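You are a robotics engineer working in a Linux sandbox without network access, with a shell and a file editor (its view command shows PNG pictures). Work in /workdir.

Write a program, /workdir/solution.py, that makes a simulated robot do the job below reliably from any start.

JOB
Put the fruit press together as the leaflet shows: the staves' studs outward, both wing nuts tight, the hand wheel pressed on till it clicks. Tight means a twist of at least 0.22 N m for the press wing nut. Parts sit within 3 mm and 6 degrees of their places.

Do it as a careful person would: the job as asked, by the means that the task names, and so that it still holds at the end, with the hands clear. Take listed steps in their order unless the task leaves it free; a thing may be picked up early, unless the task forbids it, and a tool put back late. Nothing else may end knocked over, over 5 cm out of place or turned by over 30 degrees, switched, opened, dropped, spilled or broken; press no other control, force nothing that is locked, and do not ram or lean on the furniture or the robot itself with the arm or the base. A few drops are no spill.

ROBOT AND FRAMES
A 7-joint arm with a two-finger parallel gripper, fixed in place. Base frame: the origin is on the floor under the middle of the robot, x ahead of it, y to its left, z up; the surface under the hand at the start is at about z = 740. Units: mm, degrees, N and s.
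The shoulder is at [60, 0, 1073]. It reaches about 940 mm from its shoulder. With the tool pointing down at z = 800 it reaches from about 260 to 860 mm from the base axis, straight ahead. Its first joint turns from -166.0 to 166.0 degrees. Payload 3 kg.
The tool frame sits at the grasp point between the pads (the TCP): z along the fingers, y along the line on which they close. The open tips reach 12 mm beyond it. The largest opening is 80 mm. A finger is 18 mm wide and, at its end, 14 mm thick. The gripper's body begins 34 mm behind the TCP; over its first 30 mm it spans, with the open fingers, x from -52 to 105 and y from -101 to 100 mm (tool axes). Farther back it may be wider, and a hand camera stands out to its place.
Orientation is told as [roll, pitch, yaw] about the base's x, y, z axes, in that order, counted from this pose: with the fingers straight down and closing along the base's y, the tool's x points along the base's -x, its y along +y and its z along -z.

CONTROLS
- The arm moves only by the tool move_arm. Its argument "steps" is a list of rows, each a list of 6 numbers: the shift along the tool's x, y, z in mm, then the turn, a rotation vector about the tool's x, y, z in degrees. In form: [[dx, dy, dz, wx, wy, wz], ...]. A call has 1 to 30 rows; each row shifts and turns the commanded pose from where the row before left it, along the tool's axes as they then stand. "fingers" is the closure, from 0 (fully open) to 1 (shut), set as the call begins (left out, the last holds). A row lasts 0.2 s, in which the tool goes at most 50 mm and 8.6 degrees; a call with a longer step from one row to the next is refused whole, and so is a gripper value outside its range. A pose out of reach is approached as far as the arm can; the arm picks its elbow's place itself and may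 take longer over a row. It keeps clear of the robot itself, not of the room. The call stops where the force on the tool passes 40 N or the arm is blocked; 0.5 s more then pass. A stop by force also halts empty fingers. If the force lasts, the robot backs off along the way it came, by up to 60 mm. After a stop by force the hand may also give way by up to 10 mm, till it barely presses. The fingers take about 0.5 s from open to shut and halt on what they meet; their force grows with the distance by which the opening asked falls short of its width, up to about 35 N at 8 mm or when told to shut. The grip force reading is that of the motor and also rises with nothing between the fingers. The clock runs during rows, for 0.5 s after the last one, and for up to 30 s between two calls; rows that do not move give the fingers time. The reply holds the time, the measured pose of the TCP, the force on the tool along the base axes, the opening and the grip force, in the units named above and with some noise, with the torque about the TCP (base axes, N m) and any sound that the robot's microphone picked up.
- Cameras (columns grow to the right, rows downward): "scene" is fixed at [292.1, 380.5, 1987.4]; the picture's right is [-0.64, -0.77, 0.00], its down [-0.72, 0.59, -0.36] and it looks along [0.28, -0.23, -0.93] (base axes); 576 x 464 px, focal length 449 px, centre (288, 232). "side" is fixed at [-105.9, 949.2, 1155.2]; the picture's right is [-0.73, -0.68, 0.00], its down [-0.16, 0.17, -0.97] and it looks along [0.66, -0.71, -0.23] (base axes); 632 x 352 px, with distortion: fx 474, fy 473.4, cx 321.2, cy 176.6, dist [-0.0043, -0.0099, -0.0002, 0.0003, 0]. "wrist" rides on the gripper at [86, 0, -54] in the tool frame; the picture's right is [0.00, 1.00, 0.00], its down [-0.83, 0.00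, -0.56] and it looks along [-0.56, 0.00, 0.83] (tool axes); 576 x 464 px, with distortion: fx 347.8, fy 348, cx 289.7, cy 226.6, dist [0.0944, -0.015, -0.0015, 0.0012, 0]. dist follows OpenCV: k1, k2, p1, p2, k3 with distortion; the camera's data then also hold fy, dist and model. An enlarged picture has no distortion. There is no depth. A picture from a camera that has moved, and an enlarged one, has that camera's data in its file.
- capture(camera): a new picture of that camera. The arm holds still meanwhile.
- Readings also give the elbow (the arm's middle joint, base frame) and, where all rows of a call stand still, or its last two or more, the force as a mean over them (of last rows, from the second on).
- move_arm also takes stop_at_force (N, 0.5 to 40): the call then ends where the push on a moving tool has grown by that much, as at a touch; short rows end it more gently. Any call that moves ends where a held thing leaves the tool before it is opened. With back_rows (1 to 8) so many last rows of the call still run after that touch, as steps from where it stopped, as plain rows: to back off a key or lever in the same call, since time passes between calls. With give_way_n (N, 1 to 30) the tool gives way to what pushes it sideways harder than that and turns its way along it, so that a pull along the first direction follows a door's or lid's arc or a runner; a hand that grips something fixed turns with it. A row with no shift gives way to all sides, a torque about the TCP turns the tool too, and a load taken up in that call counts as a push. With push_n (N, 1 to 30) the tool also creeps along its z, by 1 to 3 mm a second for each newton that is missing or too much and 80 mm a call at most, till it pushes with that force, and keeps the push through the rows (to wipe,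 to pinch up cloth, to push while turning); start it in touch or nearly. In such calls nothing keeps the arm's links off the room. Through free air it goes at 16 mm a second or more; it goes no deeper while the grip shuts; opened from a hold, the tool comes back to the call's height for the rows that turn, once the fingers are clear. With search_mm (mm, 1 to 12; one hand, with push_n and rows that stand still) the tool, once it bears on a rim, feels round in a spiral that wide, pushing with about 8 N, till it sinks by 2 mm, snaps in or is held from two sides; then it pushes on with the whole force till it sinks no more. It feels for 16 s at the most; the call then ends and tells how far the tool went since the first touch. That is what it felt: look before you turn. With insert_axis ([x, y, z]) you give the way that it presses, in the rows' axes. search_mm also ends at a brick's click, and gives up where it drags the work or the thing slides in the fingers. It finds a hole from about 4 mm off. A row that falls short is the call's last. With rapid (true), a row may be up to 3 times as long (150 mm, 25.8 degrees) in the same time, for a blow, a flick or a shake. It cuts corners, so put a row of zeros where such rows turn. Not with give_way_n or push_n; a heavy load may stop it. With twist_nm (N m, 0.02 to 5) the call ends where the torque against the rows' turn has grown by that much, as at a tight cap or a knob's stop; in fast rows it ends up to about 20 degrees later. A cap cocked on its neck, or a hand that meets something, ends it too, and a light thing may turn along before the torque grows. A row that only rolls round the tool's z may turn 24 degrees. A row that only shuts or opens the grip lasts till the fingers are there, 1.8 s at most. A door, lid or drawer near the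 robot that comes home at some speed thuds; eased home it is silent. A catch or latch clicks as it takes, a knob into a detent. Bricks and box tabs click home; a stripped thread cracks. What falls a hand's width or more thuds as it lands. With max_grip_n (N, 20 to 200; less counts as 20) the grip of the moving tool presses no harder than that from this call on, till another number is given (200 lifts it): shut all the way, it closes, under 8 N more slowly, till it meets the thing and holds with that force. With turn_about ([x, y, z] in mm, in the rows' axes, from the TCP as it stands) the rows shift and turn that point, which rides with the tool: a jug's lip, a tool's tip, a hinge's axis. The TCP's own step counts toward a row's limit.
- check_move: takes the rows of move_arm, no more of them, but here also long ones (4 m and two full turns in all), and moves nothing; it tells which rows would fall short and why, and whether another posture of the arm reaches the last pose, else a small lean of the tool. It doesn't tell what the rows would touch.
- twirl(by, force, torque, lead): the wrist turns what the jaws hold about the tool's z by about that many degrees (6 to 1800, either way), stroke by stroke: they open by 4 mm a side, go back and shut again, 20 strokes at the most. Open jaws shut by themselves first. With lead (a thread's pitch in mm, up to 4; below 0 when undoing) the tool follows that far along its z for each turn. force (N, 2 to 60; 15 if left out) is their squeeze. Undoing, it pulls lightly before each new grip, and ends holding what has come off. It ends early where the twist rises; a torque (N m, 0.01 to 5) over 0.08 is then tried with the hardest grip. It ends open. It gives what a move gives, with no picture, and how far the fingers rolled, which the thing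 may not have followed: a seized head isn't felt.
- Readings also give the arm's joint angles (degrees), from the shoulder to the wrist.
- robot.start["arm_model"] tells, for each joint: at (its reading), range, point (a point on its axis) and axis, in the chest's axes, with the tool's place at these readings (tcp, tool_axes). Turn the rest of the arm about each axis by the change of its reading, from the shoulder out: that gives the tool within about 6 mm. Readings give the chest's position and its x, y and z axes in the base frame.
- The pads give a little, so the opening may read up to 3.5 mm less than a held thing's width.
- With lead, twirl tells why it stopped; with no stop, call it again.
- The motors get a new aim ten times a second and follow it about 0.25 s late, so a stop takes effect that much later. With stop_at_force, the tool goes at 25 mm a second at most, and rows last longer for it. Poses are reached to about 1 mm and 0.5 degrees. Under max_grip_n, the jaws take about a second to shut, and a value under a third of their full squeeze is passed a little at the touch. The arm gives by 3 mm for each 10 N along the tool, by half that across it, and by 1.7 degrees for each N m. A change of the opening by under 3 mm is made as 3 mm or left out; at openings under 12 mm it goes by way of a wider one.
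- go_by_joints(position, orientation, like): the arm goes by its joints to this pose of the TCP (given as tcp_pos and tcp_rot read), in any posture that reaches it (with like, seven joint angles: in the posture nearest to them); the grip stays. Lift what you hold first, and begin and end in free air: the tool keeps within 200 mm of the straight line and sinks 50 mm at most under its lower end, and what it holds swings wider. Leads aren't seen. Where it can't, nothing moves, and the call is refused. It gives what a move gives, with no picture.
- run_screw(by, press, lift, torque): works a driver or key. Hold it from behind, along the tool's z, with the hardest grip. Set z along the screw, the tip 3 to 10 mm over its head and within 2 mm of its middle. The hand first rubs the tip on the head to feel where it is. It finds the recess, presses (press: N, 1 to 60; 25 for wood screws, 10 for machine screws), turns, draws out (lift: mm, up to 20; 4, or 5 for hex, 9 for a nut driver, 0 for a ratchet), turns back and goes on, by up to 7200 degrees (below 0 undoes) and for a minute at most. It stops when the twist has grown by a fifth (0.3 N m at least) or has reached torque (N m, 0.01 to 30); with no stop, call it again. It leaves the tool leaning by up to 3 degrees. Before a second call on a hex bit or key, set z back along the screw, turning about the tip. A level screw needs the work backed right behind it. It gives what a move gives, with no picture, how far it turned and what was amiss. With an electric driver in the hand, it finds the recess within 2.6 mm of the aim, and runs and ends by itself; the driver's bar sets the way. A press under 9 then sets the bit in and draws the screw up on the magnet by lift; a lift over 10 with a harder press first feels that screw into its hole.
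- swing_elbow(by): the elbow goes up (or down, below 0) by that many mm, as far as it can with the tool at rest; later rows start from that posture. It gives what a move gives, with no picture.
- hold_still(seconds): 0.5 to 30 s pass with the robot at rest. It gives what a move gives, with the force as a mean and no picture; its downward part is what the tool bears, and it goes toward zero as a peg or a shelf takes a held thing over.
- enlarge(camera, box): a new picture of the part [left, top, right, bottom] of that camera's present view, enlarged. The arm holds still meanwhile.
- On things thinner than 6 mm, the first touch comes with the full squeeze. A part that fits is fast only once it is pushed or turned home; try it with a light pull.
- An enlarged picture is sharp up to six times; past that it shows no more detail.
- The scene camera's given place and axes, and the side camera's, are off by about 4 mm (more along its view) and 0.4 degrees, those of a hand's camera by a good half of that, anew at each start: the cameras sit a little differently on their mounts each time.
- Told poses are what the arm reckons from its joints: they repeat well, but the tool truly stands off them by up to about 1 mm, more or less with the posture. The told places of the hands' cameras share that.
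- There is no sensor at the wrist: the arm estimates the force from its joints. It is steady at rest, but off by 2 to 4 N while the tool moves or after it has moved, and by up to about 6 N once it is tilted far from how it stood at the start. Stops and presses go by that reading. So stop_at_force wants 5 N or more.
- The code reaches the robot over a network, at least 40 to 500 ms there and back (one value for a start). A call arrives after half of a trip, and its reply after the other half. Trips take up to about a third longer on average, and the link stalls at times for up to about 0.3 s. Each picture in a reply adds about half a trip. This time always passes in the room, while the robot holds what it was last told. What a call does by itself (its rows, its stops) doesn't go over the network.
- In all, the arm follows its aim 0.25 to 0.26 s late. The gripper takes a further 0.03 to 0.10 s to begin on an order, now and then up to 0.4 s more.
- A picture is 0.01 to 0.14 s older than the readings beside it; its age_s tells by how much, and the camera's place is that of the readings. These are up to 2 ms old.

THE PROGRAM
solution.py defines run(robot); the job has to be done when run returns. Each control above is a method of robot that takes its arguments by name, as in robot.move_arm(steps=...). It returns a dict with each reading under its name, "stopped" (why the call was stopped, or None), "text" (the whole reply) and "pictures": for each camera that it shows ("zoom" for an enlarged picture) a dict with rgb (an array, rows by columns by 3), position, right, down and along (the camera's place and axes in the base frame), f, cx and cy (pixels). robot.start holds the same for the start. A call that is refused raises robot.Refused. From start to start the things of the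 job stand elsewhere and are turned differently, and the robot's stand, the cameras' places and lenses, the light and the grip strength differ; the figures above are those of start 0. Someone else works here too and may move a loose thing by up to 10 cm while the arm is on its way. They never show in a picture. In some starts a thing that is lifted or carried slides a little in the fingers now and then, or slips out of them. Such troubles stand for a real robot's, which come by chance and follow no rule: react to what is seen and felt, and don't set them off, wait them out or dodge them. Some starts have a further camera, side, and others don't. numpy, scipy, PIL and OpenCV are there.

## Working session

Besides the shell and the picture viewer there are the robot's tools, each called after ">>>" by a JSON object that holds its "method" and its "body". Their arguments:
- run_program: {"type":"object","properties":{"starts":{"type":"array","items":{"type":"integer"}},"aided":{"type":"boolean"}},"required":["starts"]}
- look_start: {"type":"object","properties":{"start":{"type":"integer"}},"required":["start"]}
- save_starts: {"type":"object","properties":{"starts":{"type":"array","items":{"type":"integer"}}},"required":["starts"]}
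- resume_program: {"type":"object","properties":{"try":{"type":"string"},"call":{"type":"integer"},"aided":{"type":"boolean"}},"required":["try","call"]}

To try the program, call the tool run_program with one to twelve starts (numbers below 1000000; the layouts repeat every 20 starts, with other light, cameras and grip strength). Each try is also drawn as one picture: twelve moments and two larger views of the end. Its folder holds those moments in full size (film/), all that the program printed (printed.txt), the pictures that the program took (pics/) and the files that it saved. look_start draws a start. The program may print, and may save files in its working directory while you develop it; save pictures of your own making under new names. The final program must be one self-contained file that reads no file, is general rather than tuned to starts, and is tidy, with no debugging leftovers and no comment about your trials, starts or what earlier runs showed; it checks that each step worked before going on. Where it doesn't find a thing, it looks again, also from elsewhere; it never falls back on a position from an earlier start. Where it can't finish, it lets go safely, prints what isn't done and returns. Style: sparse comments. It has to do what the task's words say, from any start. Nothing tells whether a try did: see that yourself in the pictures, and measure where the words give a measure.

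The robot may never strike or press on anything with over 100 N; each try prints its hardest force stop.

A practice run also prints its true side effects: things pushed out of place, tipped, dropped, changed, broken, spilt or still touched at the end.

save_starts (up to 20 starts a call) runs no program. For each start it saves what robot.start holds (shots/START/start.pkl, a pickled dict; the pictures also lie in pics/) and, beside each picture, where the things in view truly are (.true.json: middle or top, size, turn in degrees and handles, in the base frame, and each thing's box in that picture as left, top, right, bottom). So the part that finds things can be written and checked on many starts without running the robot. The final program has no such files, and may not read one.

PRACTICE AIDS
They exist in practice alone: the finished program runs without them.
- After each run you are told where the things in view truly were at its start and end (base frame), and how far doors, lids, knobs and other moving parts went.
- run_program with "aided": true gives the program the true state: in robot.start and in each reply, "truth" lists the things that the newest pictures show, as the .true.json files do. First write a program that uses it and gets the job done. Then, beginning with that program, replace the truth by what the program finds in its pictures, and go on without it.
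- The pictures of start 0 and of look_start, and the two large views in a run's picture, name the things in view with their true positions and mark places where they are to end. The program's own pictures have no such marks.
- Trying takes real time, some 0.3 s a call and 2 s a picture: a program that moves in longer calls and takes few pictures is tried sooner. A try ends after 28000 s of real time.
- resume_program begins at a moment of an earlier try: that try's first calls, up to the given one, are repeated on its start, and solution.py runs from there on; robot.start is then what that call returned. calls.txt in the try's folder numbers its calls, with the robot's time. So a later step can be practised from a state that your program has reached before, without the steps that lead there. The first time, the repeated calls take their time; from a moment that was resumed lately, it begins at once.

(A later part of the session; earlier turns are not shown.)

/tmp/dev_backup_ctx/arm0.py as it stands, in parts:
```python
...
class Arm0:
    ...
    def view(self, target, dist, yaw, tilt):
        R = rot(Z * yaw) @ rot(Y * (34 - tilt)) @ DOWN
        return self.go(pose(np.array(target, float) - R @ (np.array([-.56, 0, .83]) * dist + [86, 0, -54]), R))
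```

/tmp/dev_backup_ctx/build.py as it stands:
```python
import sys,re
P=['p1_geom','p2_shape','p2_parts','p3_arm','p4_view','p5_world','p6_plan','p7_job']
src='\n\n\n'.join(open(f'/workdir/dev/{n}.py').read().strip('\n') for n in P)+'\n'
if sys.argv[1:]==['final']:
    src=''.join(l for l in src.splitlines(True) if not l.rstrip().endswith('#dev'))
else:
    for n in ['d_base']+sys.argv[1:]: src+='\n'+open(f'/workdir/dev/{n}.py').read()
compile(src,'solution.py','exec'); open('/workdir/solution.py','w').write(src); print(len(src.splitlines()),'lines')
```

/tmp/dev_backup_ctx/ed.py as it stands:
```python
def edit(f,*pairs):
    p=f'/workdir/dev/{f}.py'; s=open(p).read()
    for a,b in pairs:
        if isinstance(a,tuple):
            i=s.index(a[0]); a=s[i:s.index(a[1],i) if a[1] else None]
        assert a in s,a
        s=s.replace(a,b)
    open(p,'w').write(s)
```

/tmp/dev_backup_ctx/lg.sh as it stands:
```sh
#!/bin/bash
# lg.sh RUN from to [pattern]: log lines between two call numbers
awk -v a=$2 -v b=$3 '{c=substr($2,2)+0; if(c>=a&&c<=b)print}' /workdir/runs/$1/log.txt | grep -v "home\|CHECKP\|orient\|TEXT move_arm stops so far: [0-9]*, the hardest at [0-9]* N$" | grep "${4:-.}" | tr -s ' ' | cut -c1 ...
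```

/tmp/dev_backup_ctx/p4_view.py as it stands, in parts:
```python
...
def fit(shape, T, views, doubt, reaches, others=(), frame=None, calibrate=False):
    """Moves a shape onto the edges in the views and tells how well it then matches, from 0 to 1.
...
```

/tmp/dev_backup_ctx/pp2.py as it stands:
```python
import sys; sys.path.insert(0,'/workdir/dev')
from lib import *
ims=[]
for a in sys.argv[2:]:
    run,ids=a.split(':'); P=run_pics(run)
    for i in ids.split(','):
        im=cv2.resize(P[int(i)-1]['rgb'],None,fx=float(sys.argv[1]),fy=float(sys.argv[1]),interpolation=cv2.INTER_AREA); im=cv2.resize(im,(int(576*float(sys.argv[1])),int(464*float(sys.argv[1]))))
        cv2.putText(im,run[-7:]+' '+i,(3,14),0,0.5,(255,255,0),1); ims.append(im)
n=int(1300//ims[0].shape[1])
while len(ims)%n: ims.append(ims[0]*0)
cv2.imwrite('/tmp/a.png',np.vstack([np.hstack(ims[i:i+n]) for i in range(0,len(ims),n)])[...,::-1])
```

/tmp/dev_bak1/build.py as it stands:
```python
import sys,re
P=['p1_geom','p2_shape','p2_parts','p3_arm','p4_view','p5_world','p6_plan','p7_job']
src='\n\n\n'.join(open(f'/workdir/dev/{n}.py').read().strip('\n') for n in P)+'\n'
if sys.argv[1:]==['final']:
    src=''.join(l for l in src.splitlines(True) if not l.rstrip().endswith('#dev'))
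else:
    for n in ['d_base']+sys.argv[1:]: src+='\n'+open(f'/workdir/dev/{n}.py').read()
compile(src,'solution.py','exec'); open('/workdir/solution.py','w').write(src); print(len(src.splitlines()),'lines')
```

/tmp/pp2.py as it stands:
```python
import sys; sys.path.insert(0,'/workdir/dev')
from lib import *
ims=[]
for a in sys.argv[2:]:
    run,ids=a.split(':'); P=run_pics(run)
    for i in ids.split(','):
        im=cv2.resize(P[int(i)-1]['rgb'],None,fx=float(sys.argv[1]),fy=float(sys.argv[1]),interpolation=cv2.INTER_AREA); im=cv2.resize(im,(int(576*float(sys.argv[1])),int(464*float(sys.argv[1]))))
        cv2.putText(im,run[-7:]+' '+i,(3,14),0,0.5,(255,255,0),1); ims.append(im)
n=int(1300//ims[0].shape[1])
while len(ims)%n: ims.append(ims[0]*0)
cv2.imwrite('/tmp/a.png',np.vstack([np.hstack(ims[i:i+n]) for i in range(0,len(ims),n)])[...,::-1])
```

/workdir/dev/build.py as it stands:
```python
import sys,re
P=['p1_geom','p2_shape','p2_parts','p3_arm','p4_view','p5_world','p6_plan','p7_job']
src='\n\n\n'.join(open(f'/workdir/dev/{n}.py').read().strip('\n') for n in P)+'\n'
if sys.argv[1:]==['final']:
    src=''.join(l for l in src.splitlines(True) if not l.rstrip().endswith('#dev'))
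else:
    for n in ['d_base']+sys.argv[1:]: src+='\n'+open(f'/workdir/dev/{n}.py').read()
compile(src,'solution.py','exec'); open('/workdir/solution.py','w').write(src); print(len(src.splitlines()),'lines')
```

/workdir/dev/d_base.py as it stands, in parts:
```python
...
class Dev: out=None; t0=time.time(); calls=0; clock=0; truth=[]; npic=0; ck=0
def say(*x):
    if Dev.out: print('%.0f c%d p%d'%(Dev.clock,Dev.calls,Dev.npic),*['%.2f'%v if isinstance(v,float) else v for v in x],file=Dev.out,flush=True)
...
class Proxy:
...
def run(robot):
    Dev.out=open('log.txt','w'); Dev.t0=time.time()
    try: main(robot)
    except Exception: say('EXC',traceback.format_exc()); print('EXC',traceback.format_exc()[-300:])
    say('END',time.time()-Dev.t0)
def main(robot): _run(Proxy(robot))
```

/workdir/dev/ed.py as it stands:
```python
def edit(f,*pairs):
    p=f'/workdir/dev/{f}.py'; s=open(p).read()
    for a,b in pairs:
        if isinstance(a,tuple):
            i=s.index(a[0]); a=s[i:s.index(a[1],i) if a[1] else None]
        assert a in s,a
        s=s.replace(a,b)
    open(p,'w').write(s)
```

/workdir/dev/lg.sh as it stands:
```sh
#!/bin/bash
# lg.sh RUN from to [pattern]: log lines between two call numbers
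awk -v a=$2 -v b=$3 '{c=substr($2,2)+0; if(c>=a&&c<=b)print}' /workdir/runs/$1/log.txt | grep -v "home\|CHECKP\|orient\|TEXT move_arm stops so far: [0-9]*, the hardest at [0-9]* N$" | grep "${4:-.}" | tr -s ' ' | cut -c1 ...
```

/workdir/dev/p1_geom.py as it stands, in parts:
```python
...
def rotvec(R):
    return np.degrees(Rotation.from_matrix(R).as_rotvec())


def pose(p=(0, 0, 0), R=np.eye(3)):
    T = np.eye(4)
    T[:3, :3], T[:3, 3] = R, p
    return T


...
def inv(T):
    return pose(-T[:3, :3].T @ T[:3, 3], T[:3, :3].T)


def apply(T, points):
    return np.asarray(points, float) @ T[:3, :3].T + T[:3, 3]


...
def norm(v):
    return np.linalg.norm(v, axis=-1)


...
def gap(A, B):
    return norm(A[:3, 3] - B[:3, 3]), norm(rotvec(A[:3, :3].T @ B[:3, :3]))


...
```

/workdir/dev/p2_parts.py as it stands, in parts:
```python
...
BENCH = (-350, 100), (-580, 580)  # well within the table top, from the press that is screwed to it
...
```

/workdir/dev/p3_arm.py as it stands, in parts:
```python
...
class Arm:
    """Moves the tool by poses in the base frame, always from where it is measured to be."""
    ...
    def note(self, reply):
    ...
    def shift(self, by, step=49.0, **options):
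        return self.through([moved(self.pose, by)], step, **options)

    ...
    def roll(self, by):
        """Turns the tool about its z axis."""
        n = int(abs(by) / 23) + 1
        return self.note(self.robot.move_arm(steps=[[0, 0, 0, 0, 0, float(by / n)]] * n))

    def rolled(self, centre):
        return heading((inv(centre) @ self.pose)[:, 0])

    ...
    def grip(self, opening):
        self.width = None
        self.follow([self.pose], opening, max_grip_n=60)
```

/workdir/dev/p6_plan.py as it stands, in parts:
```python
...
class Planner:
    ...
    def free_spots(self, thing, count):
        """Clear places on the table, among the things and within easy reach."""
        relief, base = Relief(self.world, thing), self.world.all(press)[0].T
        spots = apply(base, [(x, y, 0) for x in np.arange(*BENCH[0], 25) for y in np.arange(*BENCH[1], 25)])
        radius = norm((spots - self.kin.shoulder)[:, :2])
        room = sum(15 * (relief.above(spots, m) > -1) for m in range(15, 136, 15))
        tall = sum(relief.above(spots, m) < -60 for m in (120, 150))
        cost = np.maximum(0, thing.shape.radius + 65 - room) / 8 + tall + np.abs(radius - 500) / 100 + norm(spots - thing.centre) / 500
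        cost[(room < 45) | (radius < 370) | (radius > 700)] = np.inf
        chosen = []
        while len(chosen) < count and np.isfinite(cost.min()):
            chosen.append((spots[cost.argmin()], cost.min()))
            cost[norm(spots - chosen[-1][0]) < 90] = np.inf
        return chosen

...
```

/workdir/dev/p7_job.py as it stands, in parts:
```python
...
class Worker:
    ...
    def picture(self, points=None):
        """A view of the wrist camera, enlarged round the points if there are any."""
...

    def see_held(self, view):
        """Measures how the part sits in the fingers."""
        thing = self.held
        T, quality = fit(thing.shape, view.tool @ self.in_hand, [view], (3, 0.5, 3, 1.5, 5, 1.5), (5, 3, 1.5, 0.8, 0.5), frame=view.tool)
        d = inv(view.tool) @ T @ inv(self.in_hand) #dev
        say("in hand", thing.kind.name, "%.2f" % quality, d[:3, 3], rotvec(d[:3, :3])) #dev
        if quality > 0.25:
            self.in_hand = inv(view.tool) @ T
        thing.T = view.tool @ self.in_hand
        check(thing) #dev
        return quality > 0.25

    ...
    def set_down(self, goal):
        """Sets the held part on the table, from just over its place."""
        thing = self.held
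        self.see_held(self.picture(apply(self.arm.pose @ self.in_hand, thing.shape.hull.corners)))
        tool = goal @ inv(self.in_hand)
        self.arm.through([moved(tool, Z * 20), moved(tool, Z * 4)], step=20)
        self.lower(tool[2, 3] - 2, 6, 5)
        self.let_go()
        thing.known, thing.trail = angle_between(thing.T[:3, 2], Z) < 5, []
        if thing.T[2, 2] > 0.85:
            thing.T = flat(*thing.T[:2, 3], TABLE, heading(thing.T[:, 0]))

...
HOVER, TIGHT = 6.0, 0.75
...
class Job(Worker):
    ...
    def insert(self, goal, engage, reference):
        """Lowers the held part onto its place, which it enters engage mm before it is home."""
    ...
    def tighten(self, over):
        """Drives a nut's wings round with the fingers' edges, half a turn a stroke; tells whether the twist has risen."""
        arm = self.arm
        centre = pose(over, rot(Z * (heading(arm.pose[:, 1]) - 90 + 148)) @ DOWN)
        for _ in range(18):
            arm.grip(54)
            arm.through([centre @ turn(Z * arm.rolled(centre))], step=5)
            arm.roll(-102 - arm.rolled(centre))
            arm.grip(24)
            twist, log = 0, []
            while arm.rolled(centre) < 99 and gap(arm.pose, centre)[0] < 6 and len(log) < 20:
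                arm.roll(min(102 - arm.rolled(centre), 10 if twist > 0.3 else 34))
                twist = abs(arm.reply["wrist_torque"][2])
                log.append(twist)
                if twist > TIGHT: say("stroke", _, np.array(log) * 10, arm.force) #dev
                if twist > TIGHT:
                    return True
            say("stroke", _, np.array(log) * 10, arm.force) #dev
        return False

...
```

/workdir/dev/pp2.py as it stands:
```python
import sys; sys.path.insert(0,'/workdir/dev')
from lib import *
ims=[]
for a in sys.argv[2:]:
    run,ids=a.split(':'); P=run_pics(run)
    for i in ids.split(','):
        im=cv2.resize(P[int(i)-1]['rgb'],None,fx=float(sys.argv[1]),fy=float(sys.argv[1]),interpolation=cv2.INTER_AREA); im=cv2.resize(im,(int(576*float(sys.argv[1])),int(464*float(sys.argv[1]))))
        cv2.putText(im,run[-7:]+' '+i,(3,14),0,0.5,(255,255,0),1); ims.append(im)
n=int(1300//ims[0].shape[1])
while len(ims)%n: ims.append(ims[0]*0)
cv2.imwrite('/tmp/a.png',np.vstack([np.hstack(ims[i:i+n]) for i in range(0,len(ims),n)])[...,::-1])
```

View /workdir/runs/029_start7/film.png

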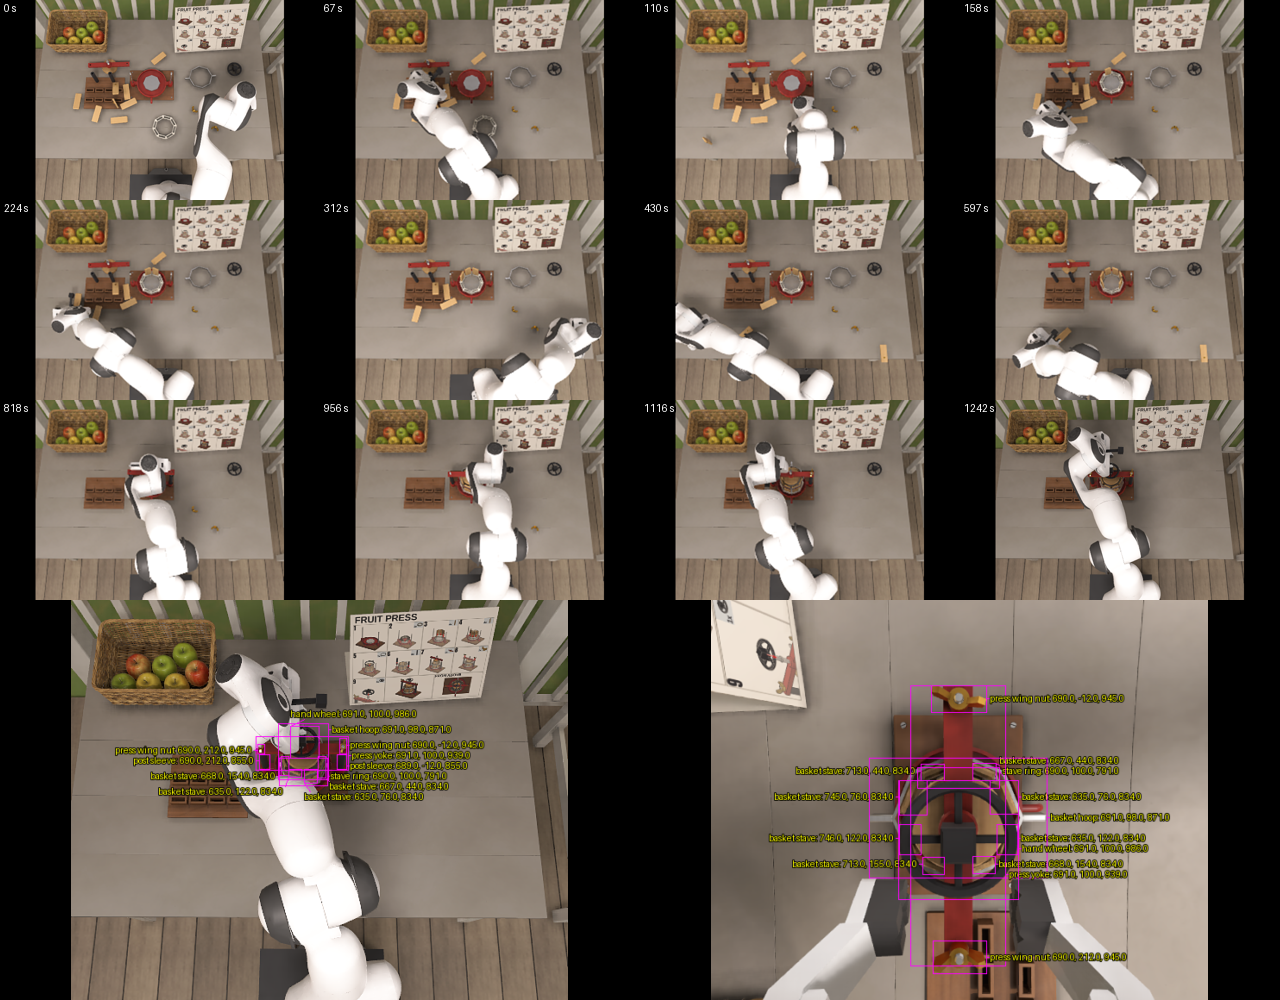

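```bash
cd /workdir; tail -1 runs/029_start7/log.txt; N=40 dev/lg.sh 029_start7 154 188; echo; grep "stroke\|push\|leant" runs/029_start7/log.txt | tr -s ' ' | cut -c1-130 | tail -18; head -3 runs/029_start7/calls.txt | cut -c1-200; awk '{print $2}' runs/029_start7/calls.txt | sort | uniq -c | sort -rn | head -3
```

```text
1242 c860 p122 END 2652.19
266 c154 p35 refit stave 0.66 [-0.6 0. -0.9] 1.40
266 c154 p35 truth stave err [-0.2 -0.7 0.3] tilt 85.4/86 yaw -0.5
266 c154 p35 MOVE stave [868.8 56.3 746.3] cost 5.7 w 36 G [ 0. -11.5 36. ] [0. 1. 0.] z [ 0.1 -0.1 -1. ] -> [ 375.3 -395.4 749.5] [-0.7 -0.7 0. ]
269 c157 p36 refit stave 0.78 [ 0.4 -0.5 -1.2] 0.17
269 c157 p36 truth stave err [-0.5 -0.2 0.4] tilt 85.3/86 yaw -0.5
273 c159 p36 down [-0.5 -0.2 -0.6] [-1.1 -0.3 0.8] False
274 c160 p36 gripped 34.80 36 41.50 [-1. -0.3 0.8]
280 c163 p36 jump False False 2.12 None
281 c165 p37 in hand stave 0.72 [-1.1 -0.4 1.6] [ 0.4 -0.2 -0.2]
281 c165 p37 truth stave err [-0.2 -0.6 -0.3] tilt 89.7/91 yaw 0.1
283 c167 p37 lower 1.11 [-1.1 1.7 2.2] False
288 c171 p38 refit stave 0.84 [ 1.2 0.3 -0.4] 3.14
288 c171 p38 truth stave err [-0.8 -0. -0.4] tilt 86.2/86 yaw 0.1
288 c171 p38 MOVE stave [ 341.2 -430. 745.6] cost 5.7 w 36 G [ 0. -9.1 89.9] [ 0. 0.6 -0.8] z [ 0.5 0.5 -0.7] -> [ 337.7 -430.8 740.5] [0. 0. 1.]
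290 c172 p38 jump False False 2.11 None
292 c174 p39 refit stave 0.86 [0.3 0.3 0.1] 0.66
292 c174 p39 truth stave err [-0.6 0.2 0.1] tilt 85.6/86 yaw 0.1
295 c176 p39 down [ 0.5 -0.3 0.6] [-1.2 0.6 0.9] False
297 c177 p39 gripped 35.20 36 42.10 [-1.1 0.5 0.9]
303 c180 p40 in hand stave 0.70 [-0.4 -0.4 0.5] [ 1.2 -1.3 -0.4]
303 c180 p40 truth stave err [ 1.8 -0.2 0.7] tilt 1.8/1 yaw -0.4
305 c182 p40 lower 1.83 [-0.2 -0.1 2.6] True
308 c184 p40 MOVE stave [ 339.7 -430.1 790. ] cost 3.0 w 9 G [ 0. 0. 91.5] [ 0. 0. -1.] z [ 0. 0. -1.] -> [712.4 46. 784. ] [0. 0. 1.]
313 c187 p41 refit stave 0.17 [-9.3 1.5 0.4] 3.25
313 c187 p41 LOST stave [ 339.7 -430.1 790. ]

985 c653 p110 stroke 8 [0.9 1.6 1.2 0.1 1.4 2. ] [-1.1 2.8 -0.3]
996 c663 p110 stroke 9 [1.3 0.2 0.4 0.3 1.5 0.8] [-0.6 0.9 -2.3]
1008 c673 p110 stroke 10 [0.6 0.7 0.8 1.7 0.8 5.8] [-0.9 -1.1 1. ]
1015 c678 p110 stroke 11 [8.2] [-2.8 -0.3 -1.7]
1084 c728 p117 stroke 0 [0.4 1.3 1.2 0.8 0.7 1.8] [-0.3 0.3 -0.8]
1095 c738 p117 stroke 1 [0. 0.7 1.1 1. 0.5 0.7] [-0.5 -2.2 0.4]
1106 c748 p117 stroke 2 [0.1 2.7 1.1 1.3 0.9 1.1] [-1.1 1.5 1.3]
1117 c758 p117 stroke 3 [0.4 0.6 0.5 0.1 0.2 1.5] [-2. 0.3 -2. ]
1129 c768 p117 stroke 4 [1.8 0.9 1.6 0.9 0.3 0.7] [-2.2 -0.1 -1.4]
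1140 c778 p117 stroke 5 [0.7 1.6 0.1 0. 1.2 0.1] [-0.1 2.2 -2.4]
1153 c788 p117 stroke 6 [1.4 0.9 0.5 0.8 1.7 1.4] [-0.9 0.8 -0.7]
1165 c798 p117 stroke 7 [2. 0.1 1.1 0.1 0.4 1.6] [ 0.1 3.6 -0.6]
1176 c808 p117 stroke 8 [0. 1.1 1.4 0.2 1.3 0.7] [-3.6 -0.4 0.5]
1187 c818 p117 stroke 9 [0.7 1. 1.1 0.8 1.3 0.8] [-1.1 -0.8 0.4]
1199 c828 p117 stroke 10 [1.9 1.4 1.2 1.9 0. 0.8] [-0.3 1.5 -1.2]
1206 c833 p117 stroke 11 [8.3] [-2.4 -3.9 -0.4]
1233 c853 p121 push -0.20 [-0.6 -0.2 -1.5] []
1238 c855 p121 push -1.50 [ 0.4 2.1 -1.9] ['heard: snap']
1 3.1 s go_by_joints
2 3.2 s capture
3 5.0 s go_by_joints
      2 824.6
      2 696.6
      2 684.8
```

```bash
cd /workdir; sed -n 178,188p runs/029_start7/calls.txt | cut -c1-150; N=12 dev/lg.sh 029_start7 355 366; python3 dev/pp2.py 0.7 029_start7:40,41,71,72
```

```text
178 297.8 s move_arm
179 302.6 s move_arm
180 302.7 s enlarge
181 303.8 s move_arm
182 305.2 s move_arm
183 306.3 s move_arm
184 307.5 s move_arm
185 312.2 s move_arm
186 313.2 s move_arm
187 313.3 s enlarge
188 314.9 s move_arm
576 c357 p71 jump False False 1.64 None
576 c359 p72 in hand stave 0.61 [ 0.2 -0.2 1. ] [ 0.1 -1.5 0.3]
576 c359 p72 truth stave err [0.2 0. 0.9] tilt 1.6/1 yaw -0.4
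579 c361 p72 lower 1.74 [-2.2 -3.6 0.4] True
581 c363 p72 MOVE stave [416.1 344.8 790. ] cost 2.8 w 9 G [-3.7 0. 92.9] [-0.2 0. -1. ] z [-0.1 -0.1 -1. ] -> [637.7 120.8 784.1] [0. 0. 1.]
587 c366 p73 refit stave 0.20 [-1.7 2.5 0. ] 1.44
587 c366 p73 LOST stave [416.1 344.8 790. ]
```

View /tmp/a.png

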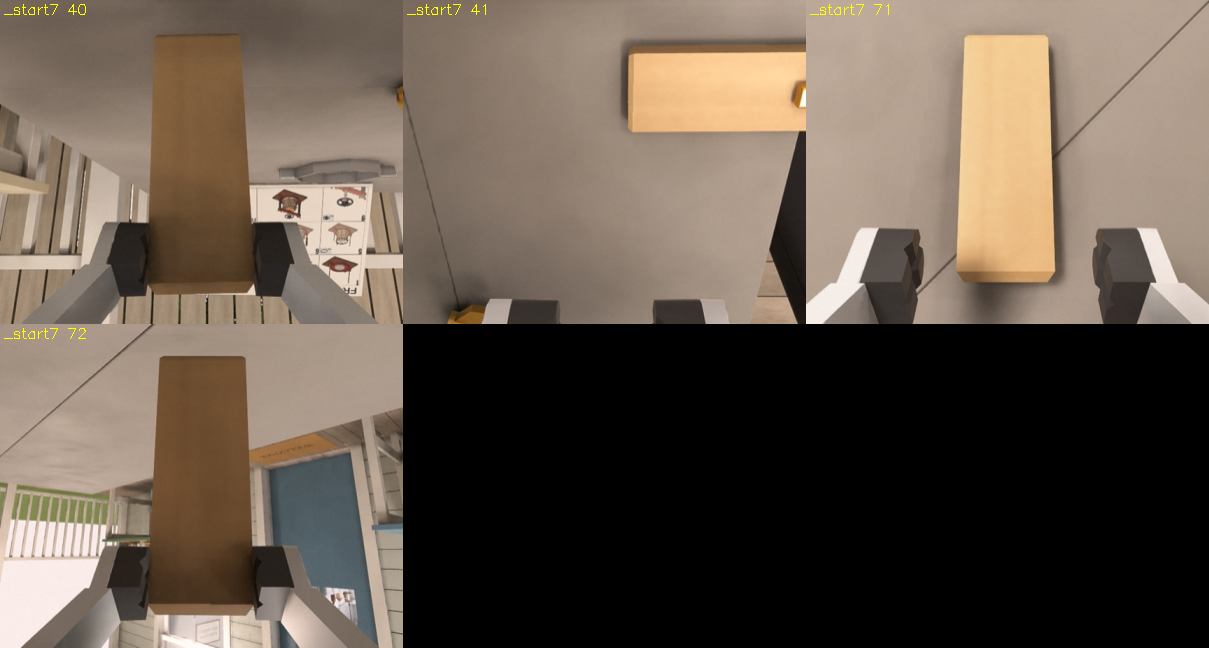

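```bash
cd /workdir; cat > dev/d_x.py <<'E'
def main(robot):
    r=Proxy(robot); arm=Arm.__new__(Arm); arm.robot=r; arm.width=None; arm.heard=[]; arm.note(robot.start)
    def look(tag):
        r.capture(camera='wrist')
        t=min([t for t in Dev.truth if 'stave' in t['name'] and 'ring' not in t['name']],key=lambda t:norm(t['centre']-arm.pose[:3,3]))
        print(tag,arm.pose[:3,3],arm.force,arm.reply['wrist_torque'],arm.opening,t['centre'],t['tilt'],t['yaw'],arm.pose[:3,2]*10)
    look('over')
    arm.shift(Z*-6,2.5,stop_at_force=5); print(arm.reply['text'][-300:]); look('down')
    arm.grip(47); look('open')
    for k in range(3):
        arm.shift(Z*15,20); look('up')
E
python3 dev/build.py d_x
```

```text
1807 lines
```

>>> {"method": "resume_program", "body": {"try": "029_start7", "call": 181, "aided": true}}

```text
start 7: the program ran to its end; ended at 304 s after 0 calls; force stops 0; side effects: press stave is still touched; picture: runs/030_start7/film.png
truly, at the start (base frame, mm): stave ring middle [429.0, 23.0, 751.0], turned 143.0 degrees; basket stave middle [585.0, 545.0, 746.0], turned -94.0 degrees; basket stave middle [472.0, 289.0, 746.0], turned 5.0 degrees; basket stave middle [662.0, 315.0, 776.0], turned -84.0 degrees; basket stave middle [644.0, 250.0, 754.0], turned 99.0 degrees; basket stave middle [509.0, 422.0, 747.0], turned 76.0 degrees; basket stave middle [559.0, 310.0, 798.0], turned -150.0 degrees; basket stave middle [570.0, 236.0, 753.0], turned 26.0 degrees; basket stave middle [869.0, 57.0, 746.0], turned 40.0 degrees; basket hoop middle [742.0, -200.0, 749.0], turned -174.0 degrees; press yoke middle [812.0, 363.0, 789.0], turned -88.0 degrees; post sleeve middle [715.0, 435.0, 810.0], turned -90.0 degrees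; post sleeve middle [716.0, 335.0, 810.0], turned -90.0 degrees; press wing nut middle [535.0, -155.0, 749.0], turned 39.0 degrees; press wing nut middle [424.0, -273.0, 749.0], turned -109.0 degrees; hand wheel middle [799.0, -415.0, 755.0], turned 17.0 degrees
truly, at the end (base frame, mm): stave ring middle [690.0, 100.0, 791.0], turned 179.0 degrees; basket stave middle [714.0, 155.0, 834.0], turned 156.0 degrees; basket stave middle [745.0, 76.0, 834.0], turned 66.0 degrees; basket stave middle [662.0, 315.0, 776.0], turned -84.0 degrees; basket stave middle [644.0, 250.0, 754.0], turned 99.0 degrees; basket stave middle [509.0, 422.0, 747.0], turned 76.0 degrees; basket stave middle [746.0, 122.0, 834.0], turned 112.0 degrees; basket stave middle [570.0, 236.0, 753.0], turned 26.0 degrees; basket stave middle [340.0, -430.0, 795.0], turned 91.0 degrees; basket hoop middle [742.0, -200.0, 749.0], turned -174.0 degrees; press yoke middle [812.0, 363.0, 789.0], turned -88.0 degrees; post sleeve middle [715.0, 435.0, 810.0], turned -90.0 degrees; post sleeve middle [716.0, 335.0, 810.0], turned -90.0 degrees; press wing nut middle [535.0, -155.0, 749.0], turned 39.0 degrees; press wing nut middle [424.0, -273.0, 749.0], turned -109.0 degrees; hand wheel middle [799.0, -415.0, 755.0], turned 17.0 degrees
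EXC .start; s.Refused=r.Refused; Dev.start={k:(v if k!='pictures' else {'wrist':v['wrist'],'scene':v['scene']}) for k,v in s.start.items()}
                                                                                                                                       ~^^^^^^^^^
KeyError: 'wrist'
```

```bash
cd /workdir; python3 - <<'E'
s=open('dev/d_base.py').read()
s=s.replace("{'wrist':v['wrist'],'scene':v['scene']}","{n:v[n] for n in ('wrist','scene') if n in v}")
open('dev/d_base.py','w').write(s)
E
python3 dev/build.py d_x
```

```text
1807 lines
```

>>> {"method": "resume_program", "body": {"try": "029_start7", "call": 181, "aided": true}}

```text
start 7: the program ran to its end; ended at 310 s after 11 calls; force stops 0; side effects: none; picture: runs/031_start7/film.png
truly, at the start (base frame, mm): stave ring middle [429.0, 23.0, 751.0], turned 143.0 degrees; basket stave middle [585.0, 545.0, 746.0], turned -94.0 degrees; basket stave middle [472.0, 289.0, 746.0], turned 5.0 degrees; basket stave middle [662.0, 315.0, 776.0], turned -84.0 degrees; basket stave middle [644.0, 250.0, 754.0], turned 99.0 degrees; basket stave middle [509.0, 422.0, 747.0], turned 76.0 degrees; basket stave middle [559.0, 310.0, 798.0], turned -150.0 degrees; basket stave middle [570.0, 236.0, 753.0], turned 26.0 degrees; basket stave middle [869.0, 57.0, 746.0], turned 40.0 degrees; basket hoop middle [742.0, -200.0, 749.0], turned -174.0 degrees; press yoke middle [812.0, 363.0, 789.0], turned -88.0 degrees; post sleeve middle [715.0, 435.0, 810.0], turned -90.0 degrees; post sleeve middle [716.0, 335.0, 810.0], turned -90.0 degrees; press wing nut middle [535.0, -155.0, 749.0], turned 39.0 degrees; press wing nut middle [424.0, -273.0, 749.0], turned -109.0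 degrees; hand wheel middle [799.0, -415.0, 755.0], turned 17.0 degrees
truly, at the end (base frame, mm): stave ring middle [690.0, 100.0, 791.0], turned 179.0 degrees; basket stave middle [714.0, 155.0, 834.0], turned 156.0 degrees; basket stave middle [745.0, 76.0, 834.0], turned 66.0 degrees; basket stave middle [662.0, 315.0, 776.0], turned -84.0 degrees; basket stave middle [644.0, 250.0, 754.0], turned 99.0 degrees; basket stave middle [509.0, 422.0, 747.0], turned 76.0 degrees; basket stave middle [746.0, 122.0, 834.0], turned 112.0 degrees; basket stave middle [570.0, 236.0, 753.0], turned 26.0 degrees; basket stave middle [338.0, -430.0, 790.0], turned 91.0 degrees; basket hoop middle [742.0, -200.0, 749.0], turned -174.0 degrees; press yoke middle [812.0, 363.0, 789.0], turned -88.0 degrees; post sleeve middle [715.0, 435.0, 810.0], turned -90.0 degrees; post sleeve middle [716.0, 335.0, 810.0], turned -90.0 degrees; press wing nut middle [535.0, -155.0, 749.0], turned 39.0 degrees; press wing nut middle [424.0, -273.0, 749.0], turned -109.0 degrees; hand wheel middle [799.0, -415.0, 755.0], turned 17.0 degrees
over [ 327.6 -430.3  835.1] [1.5 1.4 1. ] [-0.2, 0.14, -0.01] 35.2 [340.0, -430.0, 795.0] 2 91.0 [ 6.2  0.2 -7.9]
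allow a turn about the tool's z of: [250.0, -70.0]
chest position: [-0.0, -0.0, 1072.9]
chest axes: [[1.0, 0.0, 0.0], [0.0, 1.0, 0.0], [0.0, 0.0, 1.0]]
stopped in row 3: the force on the tool changed by as much as was asked; the commanded pose now lies on the row's line, as far along as the tool got
down [ 327.5 -429.9  830.1] [0.1 0.3 2.6] [-0.1, 0.02, 0.17] 35.2 [340.0, -430.0, 790.0] 2 91.0 [ 6.2  0.2 -7.9]
open [ 327.6 -429.9  830.1] [0.3 0.2 2.2] [-0.1, 0.0, 0.15] 47.3 [337.0, -430.0, 790.0] 1 91.0 [ 6.2  0.2 -7.9]
up [ 327.6 -430.5  845.9] [ 0.3  2.9 -0.8] [-0.22, -0.12, -0.41] 47.3 [338.0, -430.0, 790.0] 0 91.0 [ 6.2  0.2 -7.9]
up [ 327.4 -429.9  860.5] [-0.5  1.1 -1.5] [-0.07, -0.22, -0.19] 47.3 [338.0, -430.0, 790.0] 0 91.0 [ 6.2  0.2 -7.9]
up [ 327.6 -430.2  874.9] [ 0.8 -0.8 -0.8] [-0.03, 0.03, -0.06] 47.3 [338.0, -430.0, 790.0] 0 91.0 [ 6.2  0.2 -7.9]
```

```bash
cd /workdir; grep -A1 "in hand stave" runs/029_start7/log.txt | grep -v "^--" | paste - - | tr -s ' ' | sed 's/in hand stave//; s/c[0-9]* p[0-9]* truth stave//' | cut -c1-130; sed -n '/^def fit/,/^def search/p' dev/p4_view.py
```

```text
90 c38 p15  0.74 [-0.7 -0.4 -0.1] [ 0.2 0.1 -0.7]	90  err [ 0.9 -1.5 0.6] tilt 0.1/0 yaw 0.7
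146 c72 p21  0.79 [-0.3 -0.4 -0.7] [ 0.8 0.1 -0.7]	146  err [ 0.3 -1.9 1. ] tilt 0.8/1 yaw 0.1
178 c93 p25  0.76 [-1.1 -0.2 0.9] [-0.3 -0.2 -0.5]	178  err [ 1. -1.5 1.4] tilt 0.8/0 yaw -0.1
202 c108 p27  0.84 [ 0.1 -0.4 -0.8] [ 0.1 0.1 -0.9]	202  err [-0.2 -1.2 0.2] tilt 0.4/0 yaw 0.4
232 c130 p31  0.59 [-1.4 -0.3 -0.3] [ 0.5 -0.8 -0.1]	232  err [-0.9 -0.9 1.9] tilt 0.9/0 yaw -0.0
255 c145 p33  0.83 [-0.4 -0.3 -0.9] [ 0.4 0.2 -0.8]	255  err [-0.6 -0.7 0.7] tilt 0.2/0 yaw 0.3
281 c165 p37  0.72 [-1.1 -0.4 1.6] [ 0.4 -0.2 -0.2]	281  err [-0.2 -0.6 -0.3] tilt 89.7/91 yaw 0.1
303 c180 p40  0.70 [-0.4 -0.4 0.5] [ 1.2 -1.3 -0.4]	303  err [ 1.8 -0.2 0.7] tilt 1.8/1 yaw -0.4
341 c205 p46  0.74 [-1. -0.4 1.1] [ 0.6 -0.1 -0. ]	341  err [ 2. -1.2 1.3] tilt 0.1/0 yaw 0.6
365 c220 p48  0.83 [ 0. -0.3 -0.5] [-0.4 0. -0.8]	365  err [ 0.6 -1.1 0.3] tilt 0.4/0 yaw 0.3
395 c240 p52  0.76 [-1. -0.4 0.4] [ 0.9 -1.2 -0. ]	395  err [ 1.6 -1.5 0.4] tilt 91.5/91 yaw -0.3
419 c254 p54  0.82 [ 1.4 -0.3 1.9] [ 1. -1.6 0.1]	419  err [ 2. 0.5 -0.7] tilt 88.7/88 yaw 0.1
444 c271 p57  0.58 [-1. -0.2 -0.4] [ 0.5 -1.5 0.1]	444  err [-0.2 -0.2 1.3] tilt 1.7/0 yaw -1.0
468 c286 p59  0.21 [-0.1 -0.2 -0.4] [ 0.5 0.1 -0.6]	468  err [ 0.9 -2.2 0.3] tilt 0.1/0 yaw 0.2
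499 c308 p63  0.77 [ 0.2 -0.5 0.8] [ 0.3 -0.2 -0.1]	499  err [ 2.2 -2.1 1.6] tilt 0.1/0 yaw 0.0
521 c322 p65  0.54 [-0.7 -0.3 -0.7] [ 0.8 0.2 -0.4]	521  err [ 1.3 -0.7 1. ] tilt 0.3/0 yaw 1.1
549 c342 p69  0.65 [-1.6 -0.3 0.2] [0.5 1.8 0.1]	549  err [ 1.4 -2.2 -0.1] tilt 88.1/91 yaw -0.9
576 c359 p72  0.61 [ 0.2 -0.2 1. ] [ 0.1 -1.5 0.3]	576  err [0.2 0. 0.9] tilt 1.6/1 yaw -0.4
610 c382 p78  0.63 [-0.7 -0.3 -0.2] [ 0.8 -1.6 -0.2]	610  err [-0.8 0.9 0.5] tilt 2.4/1 yaw -0.5
630 c396 p80  0.86 [-0.4 -0.4 -0.7] [-0.1 0.2 -0.8]	630  err [ 0.2 -1. 0.4] tilt 0.4/0 yaw 1.2
663 c420 p85  0.74 [-0.2 -0.4 1. ] [ 0.2 -0.5 0.2]	663  err [-2.5 -0.5 1.3] tilt 0.6/1 yaw -0.1
685 c435 p87  0.66 [-0.7 -0.3 -0.7] [ 0.3 -0. -0.9]	685  err [ 0.8 -1.2 0.8] tilt 0.5/1 yaw 0.3
def fit(shape, T, views, doubt, reaches, others=(), frame=None, calibrate=False):
    """Moves a shape onto the edges in the views and tells how well it then matches, from 0 to 1.

    doubt gives the pose's uncertainty along and about the axes of frame; reaches the search widths in mm."""
    frame = pose(apply(T, shape.centre)) if frame is None else frame
    slack = [0.4 if len(views) > 1 else 1e-3] * 3 * len(views)
    prior = 1 / np.array([*doubt, *((2.5,) * 3 + (0.3,) * 3 if calibrate else (1e-3,) * 6), *slack]) ** 2
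    total = np.zeros(len(prior))
    for reach in reaches:
        terms = []
        for k, view in enumerate(views):
            place = moved(T, total[12 + 3 * k:15 + 3 * k])
            found = view.evidence(shape, place, others, reach)
            if found:
                points, out, *rest = found
                J = np.zeros((len(points), len(prior)))
                J[:, :6], J[:, 6:12], J[:, 12 + 3 * k:15 + 3 * k] = levers(frame, points, out), -levers(view.pose, points, out), out
                terms.append((J, *rest))
        if not terms:
            return T, 0.0
        J, offset, clear, pixel = (np.concatenate(t) for t in zip(*terms))
        x = np.zeros(len(prior))
        for share in (1, 0.7, 0.5, 0.4, 0.3):
            spread = np.maximum(reach * share, 0.6 * pixel)
            miss = offset - (J @ x)[:, None]
            weight = clear / (1 + (miss / spread[:, None]) ** 2) ** 2
            best = np.arange(len(J)), weight.argmax(1)
            w = 0.15 * weight[best] / np.maximum(spread, 0.3) ** 2
            x += np.linalg.solve(J.T @ (J * w[:, None]) + np.diag(prior), J.T @ (w * miss[best]) - prior * (total + x))
        total += x
        T = frame @ twist(x[:6]) @ inv(frame) @ T
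        if calibrate:
            views[0].camera.error = views[0].camera.error @ twist(x[6:12])
    miss = (offset - (J @ x)[:, None]) / np.maximum(1.5 * pixel, 0.7)[:, None]
    return T, float((clear / (1 + miss ** 2) ** 2).max(1).sum() / (len(J) + 10))


def template(shape, rest, eye):
    """Level edge points of a shape at rest: place, outward direction, and whether its tint ends there."""
    index = shape.seen(rest, eye)
    points, run = apply(rest, shape.points[index]), shape.tangents[index] @ rest[:3, :3].T
    level = np.abs(run[:, 2]) < 0.9
    points, out = points[level], unit(np.cross(run[level], Z))
    step = max(3.0, shape.radius / 25)
    beyond = points + 400 * unit(points - eye)
    ahead, behind = (shape.hides(rest, beyond + s * step * out, eye, shape.tinted) for s in (1, -1))
    side = (behind * 1.0 - ahead) * bool(shape.tint)
    some = np.unique(np.linspace(0, len(points) - 1, 150).astype(int))
    return points[some], out[some], side[some], step


def search(shape, rest, views, middle, reach, count, headings=(0, 360), known=(), eye=(-30, -20, 3000)):
```

```bash
cd /workdir; python3 - <<'E'
import sys; sys.path.insert(0,'dev')
from ed import edit
edit('p7_job',
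('''    def see_held(self, view):
        """Measures how the part sits in the fingers."""
        thing = self.held
        T, quality = fit(thing.shape, view.tool @ self.in_hand, [view], (3, 0.5, 3, 1.5, 5, 1.5), (5, 3, 1.5, 0.8, 0.5), frame=view.tool)
''','''    def see_held(self, view, least_swing=0.0):
        """Measures how the part sits in the fingers. A swing between the pads shows badly, so a small one may be ignored."""
        thing, before = self.held, view.tool @ self.in_hand
        for swing in (5, 0.05):
            T, quality = fit(thing.shape, before, [view], (3, 0.5, 3, 1.5, swing, 1.5), (5, 3, 1.5, 0.8, 0.5), frame=view.tool)
            if abs(rotvec(T[:3, :3] @ before[:3, :3].T) @ view.tool[:3, 1]) >= least_swing:
                break
'''),
("self.see_held(self.picture(apply(self.arm.pose @ self.in_hand, thing.shape.hull.corners)))","self.see_held(self.picture(apply(self.arm.pose @ self.in_hand, thing.shape.hull.corners)), 2.4)"),
('''            twist, log = 0, []
            while arm.rolled(centre) < 99 and gap(arm.pose, centre)[0] < 6 and len(log) < 20:
                arm.roll(min(102 - arm.rolled(centre), 10 if twist > 0.3 else 34))
                twist = abs(arm.reply["wrist_torque"][2])
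                log.append(twist)
                if twist > TIGHT: say("stroke", _, np.array(log) * 10, arm.force) #dev
                if twist > TIGHT:
                    return True
            say("stroke", _, np.array(log) * 10, arm.force) #dev
''','''            twist = 0
            log = [] #dev
            for _ in range(20):
                if arm.rolled(centre) > 99 or gap(arm.pose, centre)[0] > 6:
                    break
                arm.roll(min(102 - arm.rolled(centre), 10 if twist > 0.3 else 34))
                twist = abs(arm.reply["wrist_torque"][2])
                log.append(twist) #dev
                if twist > TIGHT: say("stroke TIGHT", np.array(log) * 10, arm.force) #dev
                if twist > TIGHT:
                    return True
            say("stroke", np.array(log) * 10, arm.force) #dev
'''))
edit('p6_plan',("cost = np.maximum(0, thing.shape.radius + 65 - room) / 8 + tall + np.abs(radius - 500) / 100 + norm(spots - thing.centre) / 500",
"""edge = np.maximum(0, BENCH[0][0] + 50 - apply(inv(base), spots)[:, 0])
        cost = np.maximum(0, thing.shape.radius + 65 - room) / 8 + tall + edge / 25 + np.abs(radius - 500) / 100 + norm(spots - thing.centre) / 500"""))
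s=open('dev/d_base.py').read()
s=s.replace("say('END',time.time()-Dev.t0)","import resource; say('END',time.time()-Dev.t0,'cpu',time.process_time(),'MB',resource.getrusage(0).ru_maxrss//1024)")
open('dev/d_base.py','w').write(s)
E
python3 dev/build.py; free -m
```

```text
1802 lines
               total        used        free      shared  buff/cache   available
Mem:            3984         350        3610          13         249        3633
Swap:              0           0           0
```

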